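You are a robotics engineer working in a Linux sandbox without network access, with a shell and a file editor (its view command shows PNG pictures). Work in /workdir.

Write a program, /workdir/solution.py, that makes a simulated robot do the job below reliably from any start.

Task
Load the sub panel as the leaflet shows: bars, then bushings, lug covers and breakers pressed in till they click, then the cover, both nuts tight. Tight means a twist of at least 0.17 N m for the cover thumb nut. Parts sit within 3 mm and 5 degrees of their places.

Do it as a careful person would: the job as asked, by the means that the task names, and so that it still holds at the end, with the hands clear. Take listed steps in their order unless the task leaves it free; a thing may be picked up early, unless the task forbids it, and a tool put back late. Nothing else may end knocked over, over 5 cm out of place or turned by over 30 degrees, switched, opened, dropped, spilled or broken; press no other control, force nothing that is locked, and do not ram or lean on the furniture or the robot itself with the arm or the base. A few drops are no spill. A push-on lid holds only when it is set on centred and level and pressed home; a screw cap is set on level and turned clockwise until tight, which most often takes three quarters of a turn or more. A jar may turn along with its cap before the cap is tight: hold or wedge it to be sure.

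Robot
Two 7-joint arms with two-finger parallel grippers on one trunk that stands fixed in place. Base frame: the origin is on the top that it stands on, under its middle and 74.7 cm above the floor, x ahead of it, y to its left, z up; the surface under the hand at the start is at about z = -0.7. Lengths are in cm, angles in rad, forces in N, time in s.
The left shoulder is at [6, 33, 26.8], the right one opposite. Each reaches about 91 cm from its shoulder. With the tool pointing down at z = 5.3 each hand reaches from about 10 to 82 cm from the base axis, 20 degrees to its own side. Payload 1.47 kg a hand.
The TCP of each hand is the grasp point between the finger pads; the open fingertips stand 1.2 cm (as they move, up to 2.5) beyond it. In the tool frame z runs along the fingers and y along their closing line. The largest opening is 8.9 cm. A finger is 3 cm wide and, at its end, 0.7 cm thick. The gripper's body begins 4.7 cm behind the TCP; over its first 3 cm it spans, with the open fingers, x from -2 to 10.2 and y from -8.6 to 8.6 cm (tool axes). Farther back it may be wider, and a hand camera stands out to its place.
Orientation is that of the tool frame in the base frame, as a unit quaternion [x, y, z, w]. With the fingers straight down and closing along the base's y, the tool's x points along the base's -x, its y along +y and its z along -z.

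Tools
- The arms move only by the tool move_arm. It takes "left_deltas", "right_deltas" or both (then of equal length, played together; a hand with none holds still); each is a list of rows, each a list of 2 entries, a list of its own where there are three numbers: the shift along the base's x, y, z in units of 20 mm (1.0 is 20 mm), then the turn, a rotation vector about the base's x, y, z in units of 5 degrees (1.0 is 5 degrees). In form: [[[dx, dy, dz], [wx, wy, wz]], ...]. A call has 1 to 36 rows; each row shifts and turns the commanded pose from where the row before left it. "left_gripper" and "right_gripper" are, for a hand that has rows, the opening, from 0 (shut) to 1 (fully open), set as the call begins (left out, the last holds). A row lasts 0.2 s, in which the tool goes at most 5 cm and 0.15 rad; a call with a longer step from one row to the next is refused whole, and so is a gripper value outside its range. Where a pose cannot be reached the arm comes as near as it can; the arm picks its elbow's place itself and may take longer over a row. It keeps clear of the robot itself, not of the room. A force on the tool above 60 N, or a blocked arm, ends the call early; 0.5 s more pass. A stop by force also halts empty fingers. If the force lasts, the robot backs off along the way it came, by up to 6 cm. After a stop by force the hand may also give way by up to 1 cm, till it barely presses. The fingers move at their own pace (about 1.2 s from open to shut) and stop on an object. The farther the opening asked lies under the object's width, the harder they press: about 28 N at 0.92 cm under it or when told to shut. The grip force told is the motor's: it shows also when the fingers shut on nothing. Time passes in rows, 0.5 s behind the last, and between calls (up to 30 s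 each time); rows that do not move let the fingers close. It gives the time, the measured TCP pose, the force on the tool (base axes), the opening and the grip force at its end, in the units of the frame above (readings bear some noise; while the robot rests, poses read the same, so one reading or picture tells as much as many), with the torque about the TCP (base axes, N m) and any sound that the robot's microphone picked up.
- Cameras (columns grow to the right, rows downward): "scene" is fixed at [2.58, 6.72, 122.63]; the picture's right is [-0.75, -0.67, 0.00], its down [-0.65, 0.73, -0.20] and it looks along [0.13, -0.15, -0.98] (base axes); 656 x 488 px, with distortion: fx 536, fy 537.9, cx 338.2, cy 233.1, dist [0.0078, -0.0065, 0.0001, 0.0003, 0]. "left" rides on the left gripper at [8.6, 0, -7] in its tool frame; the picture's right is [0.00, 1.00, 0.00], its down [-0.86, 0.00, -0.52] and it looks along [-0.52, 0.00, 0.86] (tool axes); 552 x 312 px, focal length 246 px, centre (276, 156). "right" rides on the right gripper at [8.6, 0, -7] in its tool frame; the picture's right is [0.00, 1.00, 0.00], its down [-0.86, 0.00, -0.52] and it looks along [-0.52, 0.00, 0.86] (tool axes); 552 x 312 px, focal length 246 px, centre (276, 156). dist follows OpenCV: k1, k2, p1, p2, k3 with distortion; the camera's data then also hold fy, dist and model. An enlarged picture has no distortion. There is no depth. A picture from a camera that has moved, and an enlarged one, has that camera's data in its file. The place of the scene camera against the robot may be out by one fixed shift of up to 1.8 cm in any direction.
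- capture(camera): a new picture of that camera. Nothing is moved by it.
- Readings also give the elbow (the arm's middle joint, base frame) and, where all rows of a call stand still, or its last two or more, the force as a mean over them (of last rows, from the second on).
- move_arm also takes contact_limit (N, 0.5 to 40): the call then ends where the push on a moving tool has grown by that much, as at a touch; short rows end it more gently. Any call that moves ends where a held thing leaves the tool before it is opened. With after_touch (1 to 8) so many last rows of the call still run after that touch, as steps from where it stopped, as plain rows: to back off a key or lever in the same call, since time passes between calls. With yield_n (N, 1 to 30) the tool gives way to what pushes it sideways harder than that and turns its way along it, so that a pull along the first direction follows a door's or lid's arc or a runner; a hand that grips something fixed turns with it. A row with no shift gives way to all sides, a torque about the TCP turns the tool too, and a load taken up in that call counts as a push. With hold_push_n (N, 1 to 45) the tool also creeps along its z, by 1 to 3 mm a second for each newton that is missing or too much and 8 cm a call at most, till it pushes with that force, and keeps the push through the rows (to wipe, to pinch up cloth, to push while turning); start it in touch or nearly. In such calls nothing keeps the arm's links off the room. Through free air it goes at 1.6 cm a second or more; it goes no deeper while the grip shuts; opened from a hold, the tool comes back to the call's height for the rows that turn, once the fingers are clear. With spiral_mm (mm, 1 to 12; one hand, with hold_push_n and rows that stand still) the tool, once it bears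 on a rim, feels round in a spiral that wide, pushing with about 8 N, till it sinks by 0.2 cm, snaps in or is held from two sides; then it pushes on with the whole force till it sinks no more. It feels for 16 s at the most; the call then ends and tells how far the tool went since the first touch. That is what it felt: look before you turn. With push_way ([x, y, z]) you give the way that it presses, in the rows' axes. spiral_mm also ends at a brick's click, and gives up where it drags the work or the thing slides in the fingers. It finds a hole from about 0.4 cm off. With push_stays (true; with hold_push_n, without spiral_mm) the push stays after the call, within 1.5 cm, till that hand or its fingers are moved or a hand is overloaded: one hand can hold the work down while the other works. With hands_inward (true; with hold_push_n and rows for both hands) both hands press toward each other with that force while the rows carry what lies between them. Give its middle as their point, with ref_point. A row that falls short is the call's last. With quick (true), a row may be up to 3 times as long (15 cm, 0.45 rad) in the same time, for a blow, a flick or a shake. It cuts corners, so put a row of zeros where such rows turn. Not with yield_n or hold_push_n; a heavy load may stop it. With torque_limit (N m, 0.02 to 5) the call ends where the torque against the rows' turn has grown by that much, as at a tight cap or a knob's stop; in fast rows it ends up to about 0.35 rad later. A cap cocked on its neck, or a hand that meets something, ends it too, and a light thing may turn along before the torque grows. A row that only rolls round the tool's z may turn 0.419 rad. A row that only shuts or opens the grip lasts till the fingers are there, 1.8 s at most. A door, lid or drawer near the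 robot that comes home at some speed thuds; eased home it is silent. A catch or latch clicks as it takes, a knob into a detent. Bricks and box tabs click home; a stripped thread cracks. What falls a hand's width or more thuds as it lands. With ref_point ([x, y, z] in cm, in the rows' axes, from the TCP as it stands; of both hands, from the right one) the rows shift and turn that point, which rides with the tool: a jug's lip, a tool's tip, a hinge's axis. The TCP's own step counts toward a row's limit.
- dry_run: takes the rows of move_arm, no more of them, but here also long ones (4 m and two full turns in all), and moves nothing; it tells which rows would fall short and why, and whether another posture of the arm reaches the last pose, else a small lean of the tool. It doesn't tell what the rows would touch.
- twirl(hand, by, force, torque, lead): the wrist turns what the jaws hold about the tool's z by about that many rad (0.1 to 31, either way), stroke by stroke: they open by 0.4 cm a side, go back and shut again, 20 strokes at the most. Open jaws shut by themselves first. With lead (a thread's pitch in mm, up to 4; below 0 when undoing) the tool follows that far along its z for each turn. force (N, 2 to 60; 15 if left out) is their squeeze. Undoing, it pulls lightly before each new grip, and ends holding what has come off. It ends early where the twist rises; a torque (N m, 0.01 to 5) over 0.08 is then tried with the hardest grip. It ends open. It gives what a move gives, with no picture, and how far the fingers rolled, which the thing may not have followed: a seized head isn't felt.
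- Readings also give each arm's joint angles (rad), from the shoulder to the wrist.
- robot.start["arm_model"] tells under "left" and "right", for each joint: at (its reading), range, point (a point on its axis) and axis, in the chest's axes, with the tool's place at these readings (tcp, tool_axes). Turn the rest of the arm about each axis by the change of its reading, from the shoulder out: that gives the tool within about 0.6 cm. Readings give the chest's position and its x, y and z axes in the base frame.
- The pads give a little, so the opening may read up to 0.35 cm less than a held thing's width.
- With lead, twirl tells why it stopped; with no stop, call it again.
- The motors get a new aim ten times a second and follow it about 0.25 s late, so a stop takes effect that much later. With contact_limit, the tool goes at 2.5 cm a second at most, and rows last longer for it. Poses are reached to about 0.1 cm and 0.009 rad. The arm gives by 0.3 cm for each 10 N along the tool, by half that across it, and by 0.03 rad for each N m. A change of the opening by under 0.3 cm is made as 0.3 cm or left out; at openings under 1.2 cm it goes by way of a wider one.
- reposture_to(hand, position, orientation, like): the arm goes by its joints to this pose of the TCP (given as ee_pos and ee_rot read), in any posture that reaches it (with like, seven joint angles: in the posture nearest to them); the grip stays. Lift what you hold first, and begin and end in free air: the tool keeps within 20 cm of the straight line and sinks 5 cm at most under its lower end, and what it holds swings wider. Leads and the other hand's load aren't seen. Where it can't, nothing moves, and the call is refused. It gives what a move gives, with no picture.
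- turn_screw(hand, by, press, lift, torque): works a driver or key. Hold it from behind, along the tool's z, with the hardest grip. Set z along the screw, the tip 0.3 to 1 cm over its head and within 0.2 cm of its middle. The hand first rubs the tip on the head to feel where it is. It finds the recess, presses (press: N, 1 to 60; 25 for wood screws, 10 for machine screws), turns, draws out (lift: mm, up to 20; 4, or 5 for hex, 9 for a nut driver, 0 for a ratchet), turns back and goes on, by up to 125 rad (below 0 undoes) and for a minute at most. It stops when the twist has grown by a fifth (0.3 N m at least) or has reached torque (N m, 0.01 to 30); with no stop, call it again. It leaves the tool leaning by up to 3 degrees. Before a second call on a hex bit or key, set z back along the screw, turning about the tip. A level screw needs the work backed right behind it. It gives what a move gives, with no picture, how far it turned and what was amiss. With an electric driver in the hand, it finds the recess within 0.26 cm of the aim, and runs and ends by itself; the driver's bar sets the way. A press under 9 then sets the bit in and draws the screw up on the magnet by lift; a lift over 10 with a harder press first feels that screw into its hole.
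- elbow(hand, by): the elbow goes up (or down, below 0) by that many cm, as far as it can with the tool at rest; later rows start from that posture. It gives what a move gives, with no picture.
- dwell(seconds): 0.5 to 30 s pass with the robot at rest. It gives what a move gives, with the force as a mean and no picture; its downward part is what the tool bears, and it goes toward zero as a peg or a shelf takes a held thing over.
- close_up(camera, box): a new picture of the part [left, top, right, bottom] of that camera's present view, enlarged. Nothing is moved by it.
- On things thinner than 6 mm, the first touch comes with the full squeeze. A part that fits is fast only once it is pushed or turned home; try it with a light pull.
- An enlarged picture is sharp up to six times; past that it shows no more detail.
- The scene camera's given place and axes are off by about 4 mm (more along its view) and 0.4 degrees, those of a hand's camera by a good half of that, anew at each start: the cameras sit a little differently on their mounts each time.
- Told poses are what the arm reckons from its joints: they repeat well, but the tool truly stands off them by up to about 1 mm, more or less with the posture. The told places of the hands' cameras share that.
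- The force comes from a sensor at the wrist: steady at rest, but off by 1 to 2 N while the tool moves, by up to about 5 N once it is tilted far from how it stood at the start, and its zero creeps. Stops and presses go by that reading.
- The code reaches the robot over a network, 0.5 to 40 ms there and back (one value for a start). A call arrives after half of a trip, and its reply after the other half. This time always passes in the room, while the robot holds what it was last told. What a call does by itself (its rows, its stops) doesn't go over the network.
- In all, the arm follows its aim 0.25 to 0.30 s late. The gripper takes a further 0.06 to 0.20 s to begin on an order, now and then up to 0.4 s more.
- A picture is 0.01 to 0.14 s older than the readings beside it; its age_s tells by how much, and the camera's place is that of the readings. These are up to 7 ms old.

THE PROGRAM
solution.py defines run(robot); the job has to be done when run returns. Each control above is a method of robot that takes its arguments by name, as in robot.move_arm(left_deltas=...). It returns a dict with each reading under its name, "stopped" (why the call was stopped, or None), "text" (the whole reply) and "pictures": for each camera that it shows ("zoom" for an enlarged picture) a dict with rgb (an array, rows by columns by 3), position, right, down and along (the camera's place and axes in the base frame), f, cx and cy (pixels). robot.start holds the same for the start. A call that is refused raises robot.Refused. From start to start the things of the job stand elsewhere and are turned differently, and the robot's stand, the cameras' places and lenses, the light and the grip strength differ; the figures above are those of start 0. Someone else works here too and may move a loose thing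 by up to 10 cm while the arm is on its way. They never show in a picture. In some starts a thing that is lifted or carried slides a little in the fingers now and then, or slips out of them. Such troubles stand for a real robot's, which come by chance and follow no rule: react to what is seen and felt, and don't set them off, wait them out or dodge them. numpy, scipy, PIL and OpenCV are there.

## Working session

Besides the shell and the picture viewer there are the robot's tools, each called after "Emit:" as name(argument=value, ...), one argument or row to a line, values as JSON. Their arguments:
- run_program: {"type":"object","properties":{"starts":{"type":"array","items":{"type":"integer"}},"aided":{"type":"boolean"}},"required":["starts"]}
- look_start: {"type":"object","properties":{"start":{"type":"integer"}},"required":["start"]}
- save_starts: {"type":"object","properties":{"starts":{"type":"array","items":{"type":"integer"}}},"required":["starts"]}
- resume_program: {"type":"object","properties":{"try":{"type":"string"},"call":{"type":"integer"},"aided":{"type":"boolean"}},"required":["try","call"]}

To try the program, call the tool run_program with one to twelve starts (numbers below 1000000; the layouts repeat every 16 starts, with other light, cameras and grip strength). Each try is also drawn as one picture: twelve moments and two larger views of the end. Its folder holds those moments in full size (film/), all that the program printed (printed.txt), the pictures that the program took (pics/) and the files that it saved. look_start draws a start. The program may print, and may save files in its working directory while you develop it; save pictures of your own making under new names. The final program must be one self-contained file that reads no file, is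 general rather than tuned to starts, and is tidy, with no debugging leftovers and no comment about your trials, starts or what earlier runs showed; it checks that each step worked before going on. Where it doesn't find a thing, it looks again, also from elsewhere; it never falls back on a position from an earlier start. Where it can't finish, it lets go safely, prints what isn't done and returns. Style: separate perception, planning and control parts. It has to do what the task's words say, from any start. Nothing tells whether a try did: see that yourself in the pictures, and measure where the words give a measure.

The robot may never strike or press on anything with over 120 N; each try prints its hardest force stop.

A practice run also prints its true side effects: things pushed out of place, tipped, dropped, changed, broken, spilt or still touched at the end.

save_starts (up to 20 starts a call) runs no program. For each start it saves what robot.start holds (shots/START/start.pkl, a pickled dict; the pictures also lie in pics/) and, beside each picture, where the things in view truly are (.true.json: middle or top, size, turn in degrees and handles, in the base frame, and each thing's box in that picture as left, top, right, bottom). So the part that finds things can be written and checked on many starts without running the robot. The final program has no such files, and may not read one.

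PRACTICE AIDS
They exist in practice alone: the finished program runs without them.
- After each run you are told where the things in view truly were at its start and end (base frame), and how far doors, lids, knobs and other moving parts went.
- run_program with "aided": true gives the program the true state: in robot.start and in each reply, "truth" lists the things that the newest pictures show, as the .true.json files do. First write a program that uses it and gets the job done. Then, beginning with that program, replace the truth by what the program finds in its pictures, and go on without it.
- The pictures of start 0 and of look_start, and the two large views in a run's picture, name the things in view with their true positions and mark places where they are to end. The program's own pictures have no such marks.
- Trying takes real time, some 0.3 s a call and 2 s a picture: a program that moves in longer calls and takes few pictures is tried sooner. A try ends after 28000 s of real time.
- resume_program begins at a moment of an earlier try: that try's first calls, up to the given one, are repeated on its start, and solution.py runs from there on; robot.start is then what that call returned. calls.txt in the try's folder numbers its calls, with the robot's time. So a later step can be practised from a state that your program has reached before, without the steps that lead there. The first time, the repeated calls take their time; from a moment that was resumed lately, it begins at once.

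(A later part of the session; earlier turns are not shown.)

```bash
cd /workdir; ls; wc -l src/*; cat dev/mk.sh; cat dev/z1.py
```

```text
__pycache__
data
dev
mont.py
pics
runs
shots
solution.py
src
start0
   255 src/a_geometry.py
   252 src/b_models.py
   303 src/c1_vision.py
   253 src/c2_table.py
   109 src/c9_scene.py
   253 src/d_motion.py
   399 src/e_grasp.py
   236 src/f_control.py
   240 src/g_skills.py
   161 src/h_job.py
  2461 total
#!/bin/bash
cd /workdir
if [ -n "$1" ]; then cat src/[a-z]*.py dev/harness.py "$@" > solution.py; else cat src/[a-z]*.py > solution.py; fi
python3 -m pyflakes solution.py 2>/dev/null || python3 -m py_compile solution.py
JOB=[None]; LINES=[]; T0=time.time(); _print=print
def tr(*a):
    LINES.append(' '.join(str(x) for x in a)); open('trace.txt','w').write('\n'.join(LINES)+'\n')
def print(*a,**k):
    flush(); tr('**',*a,'c%d s%d'%(CALLS[0],len(SHOTS))); _print(*a,**k)
def f(v,n=2): return '['+' '.join('%.*f'%(n,x) for x in np.ravel(v))+']'
def wrap(owner,name,after,before=None):
    g=globals() if owner is None else None
    fn=g[name] if g else getattr(owner,name)
    def w(*a,**k):
        c=before(*a,**k) if before else None
        r=fn(*a,**k)
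        if after: after(r,c,*a,**k)
        return r
    if g: g[name]=w
    else: setattr(owner,name,w)
LASTFIT=[None]
def _fit(r,c,*a,**k): LASTFIT[0]=r
wrap(None,'fit',_fit)
def _fih(r,c,kind,pose,view,bl):
    a,b=inverse(view.tool)@pose,inverse(view.tool)@r[0]
    tr('  inhand',f(b[:3,3]-a[:3,3]),f(np.degrees(gap(a,b)[3:]),1),'%.2f'%r[1],'s%d'%view.number); SHOTS[view.number]['fits']=[(kind.name,r[0])]; SHOTS[view.number]['prior']=pose
wrap(None,'find_in_hand',_fih)
def _meas(r,c,sk,hand,part,held,goal):
    P=r[1]@inverse(goal)@sk.scene.panel; SHOTS[-1]['fits']=[(part.kind.name,hand.pose@r[0]),('panel',P)]; LINES[-1]+=' panel '+f(gap(goal,r[1])[:3]@hand.pose[:3,:3])+' %.2f'%LASTFIT[0][1]
wrap(Skills,'measure',_meas)
def _rec0(kind,pose,view,bl): SHOTS[view.number]['fits']=[(kind.name,pose)]; SHOTS[view.number]['prior']=pose
def _recog(r,c,kind,pose,view,bl):
    SHOTS[view.number]['fits']=[(r[0].name,r[1])]; g=gap(pose,r[1]); tr('  seen',f(g[:3]),f(np.degrees(g[3:]),0),'s%d'%view.number,'' if r[0] is kind else 'AS '+r[0].name)
wrap(None,'recognise',_recog,_rec0)
def _pin(r,c,kind,pose,views,bl):
    SHOTS[-1]['fits']=[(kind.name,r)]; LINES[-1]+=' '+f(gap(pose,r)[:3])+'%.2f'%LASTFIT[0][1]
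wrap(None,'pinpoint',_pin)
def _shows(r,c,kind,pose,view,bl):
    flush(); SHOTS[-1]['fits']=[(kind.name,LASTFIT[0][0])]; SHOTS[-1]['prior']=pose; m=(pose@kind.middle)[:3,3]
    tr('  shows',r,f(gap(pose,LASTFIT[0][0])[:3]),'%.2f'%LASTFIT[0][1],'s%d'%view.number,[(f(np.array(t['centre'])-m,1),t.get('tilt')) for t in TRUTH[0] if length(np.array(t['centre'])-m)<1.5])
wrap(None,'shows_at',_shows)
GOAL=[np.eye(4)]; BUF=[]
def _fw0(hand,goal,lead): GOAL[0]=goal; BUF.clear()
def flush(*a,**k):
    if BUF: tr('   ',' '.join(BUF)[:900]); BUF.clear()
wrap(Hand,'find_way_in',lambda *a:BUF.append('|'),_fw0)
def _bear(r,c,hand,push,idle):
    d=gap(GOAL[0],hand.pose)[:3]; BUF.append('%.2f/%.0f%s%s'%(d[2],r[2],'(%.0f)'%length(r[:2]) if length(r[:2])>4 else '','!' if hand.rig.clicks>c else ''))
wrap(Hand,'bear',_bear,lambda hand,*a:hand.rig.clicks)
def _feel(r,c,hand,goal,limit=6,pace=0):
    if limit==3.0:
        d=gap(GOAL[0],hand.pose)[:3]; BUF.append('[%.2f,%.2f>%.2f]'%(*d[:2]@GOAL[0][:2,:2],d[2]))
wrap(Hand,'feel',_feel)
TRUTH=[[]]
def _tr(r,c,rig,tool,**k):
    if 'truth' in r: TRUTH[0]=r['truth']
    if tool=='twirl': BUF.append('twirl:%s/%s'%(r.get('fingers rolled'),(r['stopped'] or 'None')[:28]))
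    for l in r['text'].splitlines():
        if l.startswith('heard') and 'snap' not in l: flush(); tr('  ',l,'c%d'%CALLS[0])
wrap(Rig,'call',_tr)
def _pic(r,c,*a): SHOTS[-1]['truth']=TRUTH[0]
wrap(Hand,'picture',_pic)
def _perf0(sk,m,seat):
    flush(); t=m.take.pose@m.grip.tool; pickle.dump(state(JOB[0]),open('ck_%d.pkl'%CALLS[0],'wb'))
    tr(m.part.kind.name,m.hand.name,'SEAT' if m.seats else 'to '+f(m.leave.pose[:2,3],0)+'up%.0f'%m.leave.pose[2,2],'from',f(m.part.middle,1),'up%.1f'%m.part.pose[2,2],'w%.1f tilt%.0f cost%.0f'%(m.grip.width,np.degrees(np.arccos(-t[2,2].clip(-1,1))),m.cost),'c%d t%.0f'%(CALLS[0],time.time()-T0))
wrap(Skills,'perform',flush,_perf0)
def _sp(r,c,hand):
    d=gap(GOAL[0],hand.pose)[:3]; BUF.append('spiral[%.2f,%.2f>%.2f]'%(*d[:2]@GOAL[0][:2,:2],d[2]))
wrap(Hand,'spiral',_sp)
wrap(Skills,'press_home',None,lambda *a:BUF.append('FINGERTIP'))
wrap(Hand,'screw_down',lambda r,c,hand,goal,*w:BUF.append('screwed %s strokes %d z%.2f'%(r,(CALLS[0]-c)//4,hand.height-goal[2,3])),lambda *a:CALLS[0])
def _rv0(S,views,area):
    if S.top is not None: pickle.dump(dict(state(JOB[0]),views=[v.number for v in views],area=vars(area)),open('rv_%d.pkl'%CALLS[0],'wb'))
    return list(S.parts)
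def _rv(r,c,S,views,area):
    tr('  review',f(area.poses[0,:2,3],0),'c%d t%.0f'%(CALLS[0],time.time()-T0),'gone',[p.kind.name for p in c if p not in S.parts],'new',[p.kind.name+f(p.middle,1)+'up%.1f'%p.pose[2,2] for p in S.parts if p not in c] if c else '','missing',[k.name for k in S.missing()],'strays',len(S.strays.poses))
wrap(Scene,'review',_rv,_rv0)
def _ji(r,c,job,robot): JOB[0]=job; START[0]=START[0] or robot.start
wrap(Job,'__init__',_ji)
def _srch(job,place): tr('  search',f(place,1))
wrap(Job,'search',None,_srch)
_run=run
def run(robot):
    try:
        _run(robot); job=JOB[0]; P=job.scene.panel
        for h in job.hands:
            q=job.planner.viewpoint(h,P[:3,3]+(0,0,38),P[:3,3]+(0,0,9)) if P is not None else None
            if q is not None: job.skills.go(h,q); cv2.imwrite('end.png',h.focus(CASE.at(P),2).rgb[...,::-1]); job.stand_back(); break
    finally: flush(); tr('end c%d t%.0f sim%.0f'%(CALLS[0],time.time()-T0,JOB[0].rig.reading['time'])); finish()
def resume(robot,ck):
    job=begin(robot,ck); to_do=list(SEATS)[sum(p.seated for p in job.scene.parts):]
    try:
        while to_do: job.install(to_do[0]); to_do.pop(0)
        print('done')
    except Trouble as e: print('FAILED',e)
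    finally: flush(); finish()
    job.stand_back()
```

```bash
cd /workdir; cat src/a_geometry.py src/b_models.py
```

```text
"""Load the sub panel: bars, bushings, lug covers, breakers, cover and nuts.

The file has five parts: geometry and models, perception, planning, control,
and the job itself. Lengths are in cm, forces in N, poses are 4 x 4 matrices
in the base frame unless a name or comment says otherwise.
"""
import heapq
import itertools
from contextlib import suppress
from dataclasses import dataclass, field, replace
from functools import cached_property, lru_cache

import cv2
import numpy as np
from scipy import ndimage
from scipy.spatial import ConvexHull
from scipy.spatial.transform import Rotation

RANDOM = np.random.default_rng(0)


class Trouble(Exception):
    """A step did not work out; the caller may try it another way."""


class Refusal(Trouble):
    """The robot would not take a call; nothing has moved."""


class NoWay(Trouble):
    """No clear way to a posture was found; nothing has moved."""


class Lost(Trouble):
    """The part in question is not where it was thought to be."""


class Stuck(Trouble):
    """No way to go on was found."""


# =============================================================================
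# Geometry
# =============================================================================

def shift(x=0.0, y=0.0, z=0.0):
    pose = np.eye(4)
    pose[:3, 3] = x, y, z
    return pose


def twist(step):
    """The pose of a shift step[:3] and a rotation vector step[3:]."""
    pose = shift(*step[:3])
    pose[:3, :3] = Rotation.from_rotvec(step[3:]).as_matrix()
    return pose


def turn(axis, degrees):
    step = np.zeros(6)
    step[3 + "xyz".index(axis)] = np.radians(degrees)
    return twist(step)


def inverse(pose):
    return np.linalg.inv(pose)


def moved(pose, points):
    """Points (n, 3) carried by one pose, or by each of a stack of poses."""
    return points @ np.swapaxes(pose[..., :3, :3], -1, -2) + pose[..., None, :3, 3]


def gap(start, end):
    """Shift and rotation vector, in base axes, from one pose to another."""
    spin = end[..., :3, :3] @ np.swapaxes(start[..., :3, :3], -1, -2)
    return np.concatenate([end[..., :3, 3] - start[..., :3, 3],
                           Rotation.from_matrix(spin).as_rotvec()], axis=-1)


def nudged(pose, step):
    """The pose after a shift and a turn about its own origin, in base axes."""
    return shift(*pose[:3, 3]) @ twist(step) @ shift(*-pose[:3, 3]) @ pose


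def raised(pose, height):
    return shift(z=height) @ pose


def heading(pose):
    """Direction of the pose's x axis on the table, in degrees."""
    return np.degrees(np.arctan2(pose[1, 0], pose[0, 0]))


def length(vectors):
    return np.linalg.norm(vectors, axis=-1)


def spread(half, spacing):
    """Evenly spaced values from -half to half, both ends included."""
    return np.linspace(-half, half, int(np.ceil(2 * half / spacing)) + 1)


class Shape:
    """A set of boxes and cylinders. One without height is a flat mark."""

    def __init__(self, poses=(), halves=(), rounds=()):
        self.poses = np.reshape(poses, (-1, 4, 4))
        self.halves = np.reshape(halves, (-1, 3)).astype(float)
        self.rounds = np.array(rounds, bool).reshape(-1)

    def __add__(self, other):
        return Shape(np.concatenate([self.poses, other.poses]),
                     np.concatenate([self.halves, other.halves]),
                     np.concatenate([self.rounds, other.rounds]))

    def __getitem__(self, index):
        return Shape(self.poses[index], self.halves[index], self.rounds[index])

    def at(self, pose):
        return Shape(pose @ self.poses, self.halves, self.rounds)

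    def grown(self, margin):
        solid = self.halves[:, 2] > 0
        return Shape(self.poses[solid], self.halves[solid] + margin, self.rounds[solid])

    def near(self, point, reach):
        """Only the solids that may come within reach of a point."""
        local = np.einsum("ki,kij->kj", point - self.poses[:, :3, 3], self.poses[:, :3, :3])
        return self[length(np.maximum(np.abs(local) - self.halves, 0)) < reach]

    def cut(self, height):
        """The solids that reach through a height, drawn out far above and below it."""
        rise = np.abs(self.poses[:, 2, :3])
        through = np.abs(self.poses[:, 2, 3] - height) < (rise * self.halves).sum(1)
        upright = rise[:, 2] > 0.9
        return Shape(self.poses[through], (self.halves + 50 * (rise > 0.9))[through],
                     (self.rounds & upright)[through])

    def solids(self):
        for pose, half, is_round in zip(self.poses, self.halves, self.rounds):
            if half[2] > 0:
                yield pose, half, is_round

    def distance(self, points, reach=10.0):
        """Signed distance of each point from the solids, at most reach."""
        flat = points.reshape(-1, 3).astype(np.float32).T.copy()
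        nearest = np.full(flat.shape[1], reach, np.float32)
        for pose, half, is_round in self.solids():
            bound = np.abs(pose[:3, :3]) @ half + reach
            close = np.flatnonzero((np.abs(flat[0] - np.float32(pose[0, 3])) < bound[0])
                                   & (np.abs(flat[1] - np.float32(pose[1, 3])) < bound[1])
                                   & (np.abs(flat[2] - np.float32(pose[2, 3])) < bound[2]))
            local = pose[:3, :3].T @ (flat[:, close] - pose[:3, 3:])
            over = np.abs(local) - half[:, None]
            if is_round:
                over = np.stack([np.hypot(local[0], local[1]) - half[0], over[2]])
            outside = np.sqrt((np.maximum(over, 0) ** 2).sum(0))
            nearest[close] = np.minimum(nearest[close], outside + np.minimum(over.max(0), 0))
        return nearest.reshape(points.shape[:-1])

    def hides(self, eye, points):
        """Whether a solid lies between the eye and each point."""
        hidden = np.zeros(len(points), bool)
        for pose, half, is_round in self.solids():
            origin = (eye - pose[:3, 3]) @ pose[:3, :3]
            rays = ((points - eye) @ pose[:3, :3]).T + 1e-9
            near = (-np.sign(rays) * half[:, None] - origin[:, None]) / rays
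            far = (np.sign(rays) * half[:, None] - origin[:, None]) / rays
            enter, leave = np.maximum(near.max(0), 0), np.minimum(far.min(0), 1)
            if is_round:
                square = rays[0] ** 2 + rays[1] ** 2
                middle = -(origin[:2] @ rays[:2]) / square
                root = middle ** 2 - (origin[:2] @ origin[:2] - half[0] ** 2) / square
                root = np.sqrt(np.maximum(root, 0))
                enter, leave = np.maximum(enter, middle - root), np.minimum(leave, middle + root)
            hidden |= enter < leave
        return hidden

    def skin(self, spacing):
        """Points all over the surfaces of the solids."""
        parts = []
        for pose, half, is_round in self.solids():
            grid = np.stack(np.meshgrid(*[spread(h, spacing) for h in half]), -1).reshape(-1, 3)
            grid = grid[(np.abs(grid) > half - 1e-6).any(1)]
            if is_round:
                grid[:, :2] *= np.minimum(1, half[0] / (length(grid[:, :2]) + 1e-9))[:, None]
            parts.append(moved(pose, grid))
        return np.concatenate(parts)

    def outline(self, eye, spacing):
        """Points and directions of the edges that show to the eye."""
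        points, tangents = [], []
        for pose, half, is_round in zip(self.poses, self.halves, self.rounds):
            edges = cylinder_edges if is_round else box_edges
            for spots, tangent in edges(half, (eye - pose[:3, 3]) @ pose[:3, :3], spacing):
                points.append(moved(pose, spots))
                tangents.append(np.broadcast_to(tangent, spots.shape) @ pose[:3, :3].T)
        if not points:
            return np.zeros((0, 3)), np.zeros((0, 3))
        points, tangents = np.concatenate(points), np.concatenate(tangents)
        free = ~self.grown(-0.02).hides(eye, points)
        return points[free], tangents[free]


def stations(half, spacing):
    """Places along an edge that keep clear of its ends."""
    count = max(1, int(round(2 * half / spacing)))
    return (np.arange(count) + 0.5 - count / 2) * 2 * max(half - 0.1, half / 2) / count


def box_edges(half, eye, spacing):
    for axis in range(3):
        first, second = (axis + 1) % 3, (axis + 2) % 3
        for signs in itertools.product((-1, 1), repeat=2):
            corner = np.zeros(3)
            corner[[first, second]] = np.array(signs)
            if half[2] == 0:
                shows = corner[2] > 0 and eye[2] > 0
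            else:
                shows = (corner * eye > half)[[first, second]].any()
            if shows and half[axis] > 0.2:
                tangent = np.eye(3)[axis]
                yield corner * half + stations(half[axis], spacing)[:, None] * tangent, tangent


def cylinder_edges(half, eye, spacing):
    radius, up = half[0], np.array([0.0, 0.0, 1.0])
    angles = np.linspace(0, 2 * np.pi, max(8, int(2 * np.pi * radius / spacing)), endpoint=False)
    out = np.stack([np.cos(angles), np.sin(angles), 0 * angles], 1)
    for sign in (1, -1) if half[2] else (1,):
        shows = (sign * eye[2] > half[2]) | ((out @ eye > radius) & (half[2] > 0))
        yield out[shows] * radius + sign * half[2] * up, np.cross(up, out[shows])
    away = np.hypot(eye[0], eye[1])
    if half[2] > 0.2 and away > 2 * radius:
        for sign in (1, -1):
            angle = np.arctan2(eye[1], eye[0]) + sign * np.arccos(radius / away)
            foot = radius * np.array([np.cos(angle), np.sin(angle), 0])
            yield foot + stations(half[2], spacing)[:, None] * up, up


def box(x, y, z):
    """A box from a (low, high) pair, or from a half width, along each axis."""
    ends = np.array([sorted(a) if np.ndim(a) else (-a, a) for a in (x, y, z)], float)
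    return Shape(shift(*ends.mean(1)), (ends[:, 1] - ends[:, 0]) / 2, [False])


def cylinder(x, y, diameter, z):
    return Shape(shift(x, y, np.mean(z)), [diameter / 2, diameter / 2, (z[1] - z[0]) / 2], [True])


def union(shapes):
    return sum(shapes, Shape())


# =============================================================================
# Models: the panel, its parts and the robot
# =============================================================================
# The panel's frame lies on the table under its middle. Its x runs along the
# row of breakers, away from the lugs; its y points to the neutral bar.

FLOOR, PAN, RIM = 2.1, 4.5, 8.9
PITCH = 2.54
PIN_X, PIN_Y, POST_TOP = 5.5, 6.3, 4.5
HOLE_X, HOLE_Y = 12.6, 3.0
LUG_X, LUG_Y, LUG_FOOT = -12.78, 2.6, 3.9
STUDS, STUD_TOP = ((-13.6, 7.1), (13.6, -7.1)), 10.6
COVER_THICK, KNOB_Y = 0.25, 5.0
SHOULDER, FACE = 4.19, 5.58
LABEL_Y = (-0.61, 1.21)
# The row of breakers: each label, its middle in pitches and its poles.
WAYS = (("60 A", -3.0, 2), ("20 A", -1.5, 1), ("15 A", -0.5, 1),
        ("30 A", 1.0, 2), ("GFI", 2.5, 1), ("15 A", 3.5, 1))

LABELS = union(box((x * PITCH - n * PITCH / 2 + 0.19, x * PITCH + n * PITCH / 2 - 0.19),
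                   LABEL_Y, (PAN, PAN)) for _, x, n in WAYS)
CASE = union([box(15.25, (8.5 * s, 8.75 * s), (FLOOR - 0.2, RIM)) for s in (-1, 1)]
             + [box((15.0 * s, 15.25 * s), 8.75, (FLOOR - 0.2, RIM)) for s in (-1, 1)]
             + [box(15.0, 8.5, (FLOOR - 0.2, FLOOR))])
BULK = box(15.25, 8.75, (0, RIM))
BATTENS = union(box((6.7 * s, 10.3 * s), 10.5, (0, FLOOR - 0.2)) for s in (-1, 1))
INSIDE = union(
    [box(10.35, 3.9, (FLOOR, PAN)), box((-13.55, -10.35), 3.9, (FLOOR, LUG_FOOT))]
    + [box(10.35, (3.9 * s, 4.15 * s), (FLOOR, 5.3)) for s in (-1, 1)]
    + [box((x * PITCH - 0.07, x * PITCH + 0.07), (2.03, 3.25), (PAN, 5.6))
       for x in np.arange(-3.5, 4)]
    + [cylinder(PIN_X * a, PIN_Y * b, d, z) for a in (-1, 1) for b in (-1, 1)
       for d, z in ((1.4, (FLOOR, POST_TOP)), (0.5, (POST_TOP, 5.7)))]
    + [box((LUG_X - 0.7, LUG_X + 0.7), (LUG_Y * s - 0.7, LUG_Y * s + 0.7), (LUG_FOOT, 5.3))
       for s in (-1, 1)]
    + [cylinder(HOLE_X, HOLE_Y * s, 2.2, (FLOOR, FLOOR)) for s in (-1, 1)]
    + [cylinder(x, y, d, z) for x, y in STUDS
       for d, z in ((1.4, (FLOOR, RIM)), (0.6, (RIM, STUD_TOP)))])
PANEL = CASE + INSIDE + LABELS

# The leaflet's frame lies under the middle of its front edge, x pointing behind it.
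LEAFLET_FACE = box((0, 29.7), 21.0, (-0.2, 0)).at(turn("y", -62))
LEAFLET = LEAFLET_FACE + box((7, 19.5), 16.0, (0, 12)) + box((0.5, 19.5), 21.0, (0, 1))


# How paints show: hue in degrees, saturation, and the log of their lightness against the table.
PAINTS = {"black": (0, 0, -0.8), "grey": (0, 0, 0.2), "white": (0, 0, 0.65),
          "steel": (35, 0.1, 0.2), "copper": (21, 0.68, 0.1), "yellow": (43, 0.84, 0.55),
          "red": (4, 0.74, -0.2), "orange": (21, 0.73, 0.2), "blue": (222, 0.65, -0.15),
          "green": (128, 0.44, -0.5)}


@dataclass(frozen=True, eq=False)
class Kind:
    """A kind of part. Its frame lies under its middle when it stands as it will in the panel."""

    name: str
    shape: Shape
    paints: tuple   # the colours of its first solids
    rests: tuple    # the turns from upright into each outline that it can show on the table
    twins: tuple    # the turns about its middle that change that outline little
    folds: int      # how many ways round it fits its place; 0 if any way does
    faces: tuple    # boxes and cylinders that the fingers may take across their y
    holds: tuple    # places (x, y, z) for the fingertips that leave it free to go into the panel
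    leans: tuple = (0,)     # and the angles by which the fingers may lean there

    @cached_property
    def corners(self):
        points = self.shape.skin(0.5)
        return points[ConvexHull(points).vertices]

    @cached_property
    def middle(self):
        return shift(*(self.corners.min(0) + self.corners.max(0)) / 2)

    @cached_property
    def size(self):
        return round(float(self.shape.halves[0].prod() * self.shape.halves[0, 1]), 1)

    def lying(self, attitude):
        """Its pose in that attitude with its middle over the origin and its lowest point at 0."""
        pose = attitude @ inverse(self.middle)
        return raised(pose, -moved(pose, self.corners)[:, 2].min())

    @cached_property
    def spins(self):
        """The turns about its z that make no difference to it."""
        return np.array([turn("z", a) for a in range(0, 360, 360 // (self.folds or 36))])

    @cached_property
    def attitudes(self):
        """One turn from upright for each face that it can lie on."""
        turns = [rest @ twin for rest in self.rests for twin in self.twins]
        return list({tuple(np.round(t[2, :3]).astype(int)): t for t in turns[::-1]}.values())

    def is_usual(self, pose):
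        """Whether it lies as such parts mostly do: in its first rest, or the mirror of it."""
        return pose[2, 2] > -0.5 and abs(pose[2, :3] @ self.rests[0][2, :3]) > 0.9

    def nearest_spin(self, pose, like):
        """Of the poses that make no difference to it, the one most like another."""
        step = 360 / (self.folds or 36000)
        return pose @ turn("z", step * round(heading(inverse(pose) @ like) / step))

    def lookalikes(self, pose):
        return [pose @ self.middle @ twin @ inverse(self.middle) for twin in self.twins]


SAME, QUARTER = np.eye(4), turn("z", 90)
ON_SIDE, ON_END, OVER = turn("y", 90), turn("x", 90), turn("x", 180)


def breaker(name, poles, body, toggle, extra=Shape()):
    """The slot that takes the stab is at the +y end; the toggle is nearer the other."""
    side = poles * PITCH / 2 - 0.05
    block, crown = box(side, 3.79, (0, SHOULDER)), box(side - 0.02, 2.18, (SHOULDER, FACE))
    marks = union(box((x - 0.15, x + 0.15), (-3.79, -1.7), (0, 0)).at(OVER)
                  + cylinder(x, -3.08, 0.69, (SHOULDER, SHOULDER)) for x in spread(side - 1.22, 3.0))
    shape = block + box(side - 0.68, (-1.16, -0.33), (FACE, 6.55)) + crown + marks + extra
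    faces = (crown, block, box(3.79, side, (0, SHOULDER)).at(QUARTER),
             box(side, (0, FACE), (-2.18, -0.8)).at(ON_END))
    return Kind(name, shape, (body, toggle), (ON_SIDE, SAME, ON_END), (SAME, turn("z", 180)), 1,
                faces, ((max(0.0, 1.7 - side), 0, SHOULDER + 0.15),))


def bar(name, metal):
    block = box(7.0, 0.55, (0, 1.6))
    holes = union(cylinder(PIN_X * s, 0, 0.6, (0.8, 0.8)) for s in (-1, 1))
    slots = union(box((x - 0.25, x + 0.25), 0.05, (1.6, 1.6)) for x in range(-4, 5))
    return Kind(name, block + slots + (holes + holes.at(OVER)).at(shift(z=0.8)), (metal,), (SAME, ON_END), (SAME, OVER), 2,
                (block, box(7.0, (0, 1.6), 0.55).at(ON_END)), tuple((x, 0, 0.7) for x in (0, -2, 2)))


NEUTRAL_BAR, GROUND_BAR = bar("neutral bar", "grey"), bar("ground bar", "copper")
BREAKERS = {"60 A": breaker("60 A breaker", 2, "black", "red"),
            "30 A": breaker("30 A breaker", 2, "grey", "green"),
            "20 A": breaker("20 A breaker", 1, "grey", "orange"),
            "15 A": breaker("15 A breaker", 1, "black", "blue"),
            "GFI": breaker("GFI breaker", 1, "white", "black", box(0.45, (0.13, 0.69), (FACE, 5.75)))}
HEAD, DISC = cylinder(0, 0, 2.9, (0.8, 2.2)), cylinder(0, 0, 2.64, (0.35, 1.5))
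BUSHING = Kind("bushing", union(
    [HEAD, cylinder(0, 0, 2.1, (0, 0.8)), cylinder(0, 0, 2.6, (2.3, 2.3)),
     cylinder(0, 0, 1.6, (2.3, 2.3)), cylinder(0, 0, 1.6, (0, 0)).at(OVER)]),
    ("black",), (SAME, ON_SIDE, OVER), (SAME, OVER), 0, (HEAD,), ((0, 0, 1.55),), (0, -10, 10))
CUBE = box(1.04, 1.04, (0, 2.08))
LUG_COVER = Kind("lug cover", CUBE + box(1.05, 1.05, (1.8, 1.8)) + box(0.75, 0.75, (0, 0)).at(OVER),
                 ("yellow",), (SAME,), (SAME, OVER, *(turn(a, d) for a in "xy" for d in (-90, 90))),
                 4, (CUBE,), ((0, 0, 1.1),), (0, -10, 10))
NUT = Kind("thumb nut", union(
    [DISC, cylinder(0, 0, 1.3, (0, 0.35)), cylinder(0, 0, 0.64, (1.5, 1.5)),
     cylinder(0, 0, 0.64, (0, 0)).at(OVER)]),
    ("steel",), (SAME, ON_SIDE), (SAME, OVER), 0, (DISC,), ((0, 0, 0.5),))
KNOBS = tuple(cylinder(0, KNOB_Y * s, 2.17, (1.4, 2.5)) for s in (-1, 1))
COVER = Kind("cover", union(
    [box(15.55, 9.05, (0, COVER_THICK)), *KNOBS, box(10.2, 2.35, (COVER_THICK, COVER_THICK))]
    + [cylinder(0, KNOB_Y * s, 1.35, (COVER_THICK, 1.4)) for s in (-1, 1)]
    + [cylinder(x, y, 0.82, (COVER_THICK, COVER_THICK)) for x, y in STUDS]),
    ("grey", "black"), (SAME,), (SAME,), 2, KNOBS[:1], ((0, -KNOB_Y, COVER_THICK + 0.1),))


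@dataclass(frozen=True, eq=False)
class Seat:
    """A place in the panel for a part."""

    kind: Kind
    pose: np.ndarray    # in the panel's frame
    lead: float         # how far above its place the part first meets the panel
    clicks: bool = False
    proud: float = 0.0  # how far above its place the gripper still has to be well clear
    thread: float = 0.0  # how far it is screwed down
    aside: float = 0.0  # how far along x it keeps from its neighbour on the way down


# The steps of the leaflet, in their order.
SEATS = (Seat(NEUTRAL_BAR, shift(0, PIN_Y, POST_TOP), 1.2),
         Seat(GROUND_BAR, shift(0, -PIN_Y, POST_TOP), 1.2),
         *(Seat(BUSHING, shift(HOLE_X, y, FLOOR - 0.8), 0.8, True, 0.4) for y in (HOLE_Y, -HOLE_Y)),
         *(Seat(LUG_COVER, shift(LUG_X, y, LUG_FOOT), 1.4, True, 0.3) for y in (LUG_Y, -LUG_Y)),
         *(Seat(BREAKERS[label], shift(x * PITCH, 0, PAN), 1.1, True, aside=0.4)
           for label, x, _ in WAYS),
         Seat(COVER, shift(z=RIM), STUD_TOP - RIM),
         *(Seat(NUT, shift(x, y, RIM + COVER_THICK), STUD_TOP - RIM - COVER_THICK, thread=0.6)
           for x, y in STUDS))
KINDS = tuple(dict.fromkeys(seat.kind for seat in SEATS))

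# What belongs to the robot's stand: the camera mast and the arms' base plates.
MAST = (cylinder(0, 0, 11.0, (-2, 9)) + box((-11, 7.5), 3.0, (9, 12))
        + cylinder(0, 0, 5.0, (0, 70)).at(shift(-0.5, 0, 11) @ turn("y", -12))
        + box((-24, 0), 9.0, (70, 92)))
PLATES = union(box((-4, 13.6), (26.4 * s, 39.6 * s), (-2, 0))
               + cylinder(6, 33 * s, 12.8, (0, 1.2)) for s in (-1, 1))
COLUMNS = union(cylinder(6, 33 * s, 11.0, (0, 32)) for s in (-1, 1))

# The robot lets neither hand come nearer to the columns than this.
KEEP_OUT = union(cylinder(x, 33 * s, 13.5, heights) for s in (-1, 1)
                 for x, heights in ((6.5, (-5, 32)), (7.2, (1, 9.6)), (7.7, (2.5, 9.6))))

OPEN = 8.88
CAMERA = np.array([[0, -0.8555, -0.5178, 8.6], [1, 0, 0, 0],
                   [0, -0.5178, 0.8555, -7.0], [0, 0, 0, 1]])
# The pads of the fully open fingers, as the camera sees them.
PADS = union(box(1.47, (4.47 * s, 5.27 * s), (-2.6, 1.15)) for s in (-1, 1))
# Capsules round the right arm standing straight up, from its shoulder: the
# number of joints before the link, two ends and a radius.
LINKS = ((0, (0, 0, -22), (0, 0, -11), 5.0),
         (1, (0, 0, -11), (0, 0, 0), 5.0), (1, (0, 0, 0), (0, 5, 0), 5.2),
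         (2, (0, 8.5, 0), (0, 8.5, 11), 5.2), (2, (0, 8.5, 11), (0, 0, 15), 5.0),
         (3, (0, 0, 17), (5, 0, 28.5), 5.0), (3, (5.25, 0, 29.3), (5.25, -4, 29.3), 5.0),
         (4, (5.25, -8.5, 29.3), (-1, -8, 39), 4.6), (4, (-1, -8, 39), (-2.5, 0, 42), 4.6),
         (4, (-2.5, 0, 42), (-2.5, 0, 49), 4.5),
         (5, (-2.5, 0, 49), (-2.5, -6.5, 58), 3.6), (5, (-2.5, -6.5, 58), (-2.5, -6, 63.5), 4.0),
         (6, (-2.5, -4, 63.5), (-2.5, 0, 63.5), 4.6), (6, (-2.5, 0, 63.5), (-10.1, 0, 62), 4.5),
         (6, (-10.1, 0, 61), (-10.1, 0, 71), 4.3))


def fingertip(opening):
    """How far the fingertips stand beyond the TCP; they swing on 5.5 cm links."""
    return np.sqrt(5.5 ** 2 - (opening / 2 - 0.89) ** 2) - 3.0


def strut(start, end, half_x, half_thick):
    """A box between two (y, z) places of the tool frame."""
    (y, z), along = np.add(start, end) / 2, np.subtract(end, start)
    angle = np.degrees(np.arctan2(along[1], along[0]))
    return box(half_x, length(along) / 2, half_thick).at(shift(0, y, z) @ turn("x", angle))


def fingers_shape(opening):
    y, tip = opening / 2, fingertip(opening)
    elbow = (np.interp(opening, (0, 2.9, 5.3, OPEN), (4.8, 6.1, 7.1, 8.2)),
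             np.interp(opening, (0, 2.9, 5.3, OPEN), (-4.0, -4.5, -5.3, -6.8)))
    joint, heel = (y + 1.05, tip - 4.6), (y + 2.9, tip - 6.2)
    finger = (box(1.5, (y, y + 0.75), (tip - 3.9, tip))
              + box(0.85, (y + 0.75, y + 1.25), (tip - 3.9, tip - 1.0))
              + box(1.4, (y + 0.3, y + 1.7), (tip - 5.3, tip - 3.9))
              + strut(joint, heel, 1.3, 0.65) + strut(heel, elbow, 0.7, 0.6)
              + strut(np.add(elbow, (0.1, 0.4)), (3.5, -9.3), 0.7, 0.55)
              + strut(joint, (2.0, -7.6), 1.4, 0.6))
    return finger + finger.at(turn("z", 180))


HOUSING = (box(2.1, 5.2, (-14.5, -4.7)) + box(2.7, 3.8, (-14.5, -6.2))
           + cylinder(0, 0, 7.4, (-15.0, -9.0)) + box((-5.7, -3.3), 1.7, (-11.8, -7.8)))
CAMERA_CASE = box(1.3, 1.3, (-2.7, -0.2)).at(CAMERA) + box((3.5, 8), 0.6, (-12, -8.5))


@lru_cache(maxsize=None)
def gripper_points(opening, spacing=0.8):
    return np.concatenate([fingers_shape(opening).skin(spacing), HOUSING.skin(2 * spacing),
                           CAMERA_CASE.skin(2 * spacing)])
```

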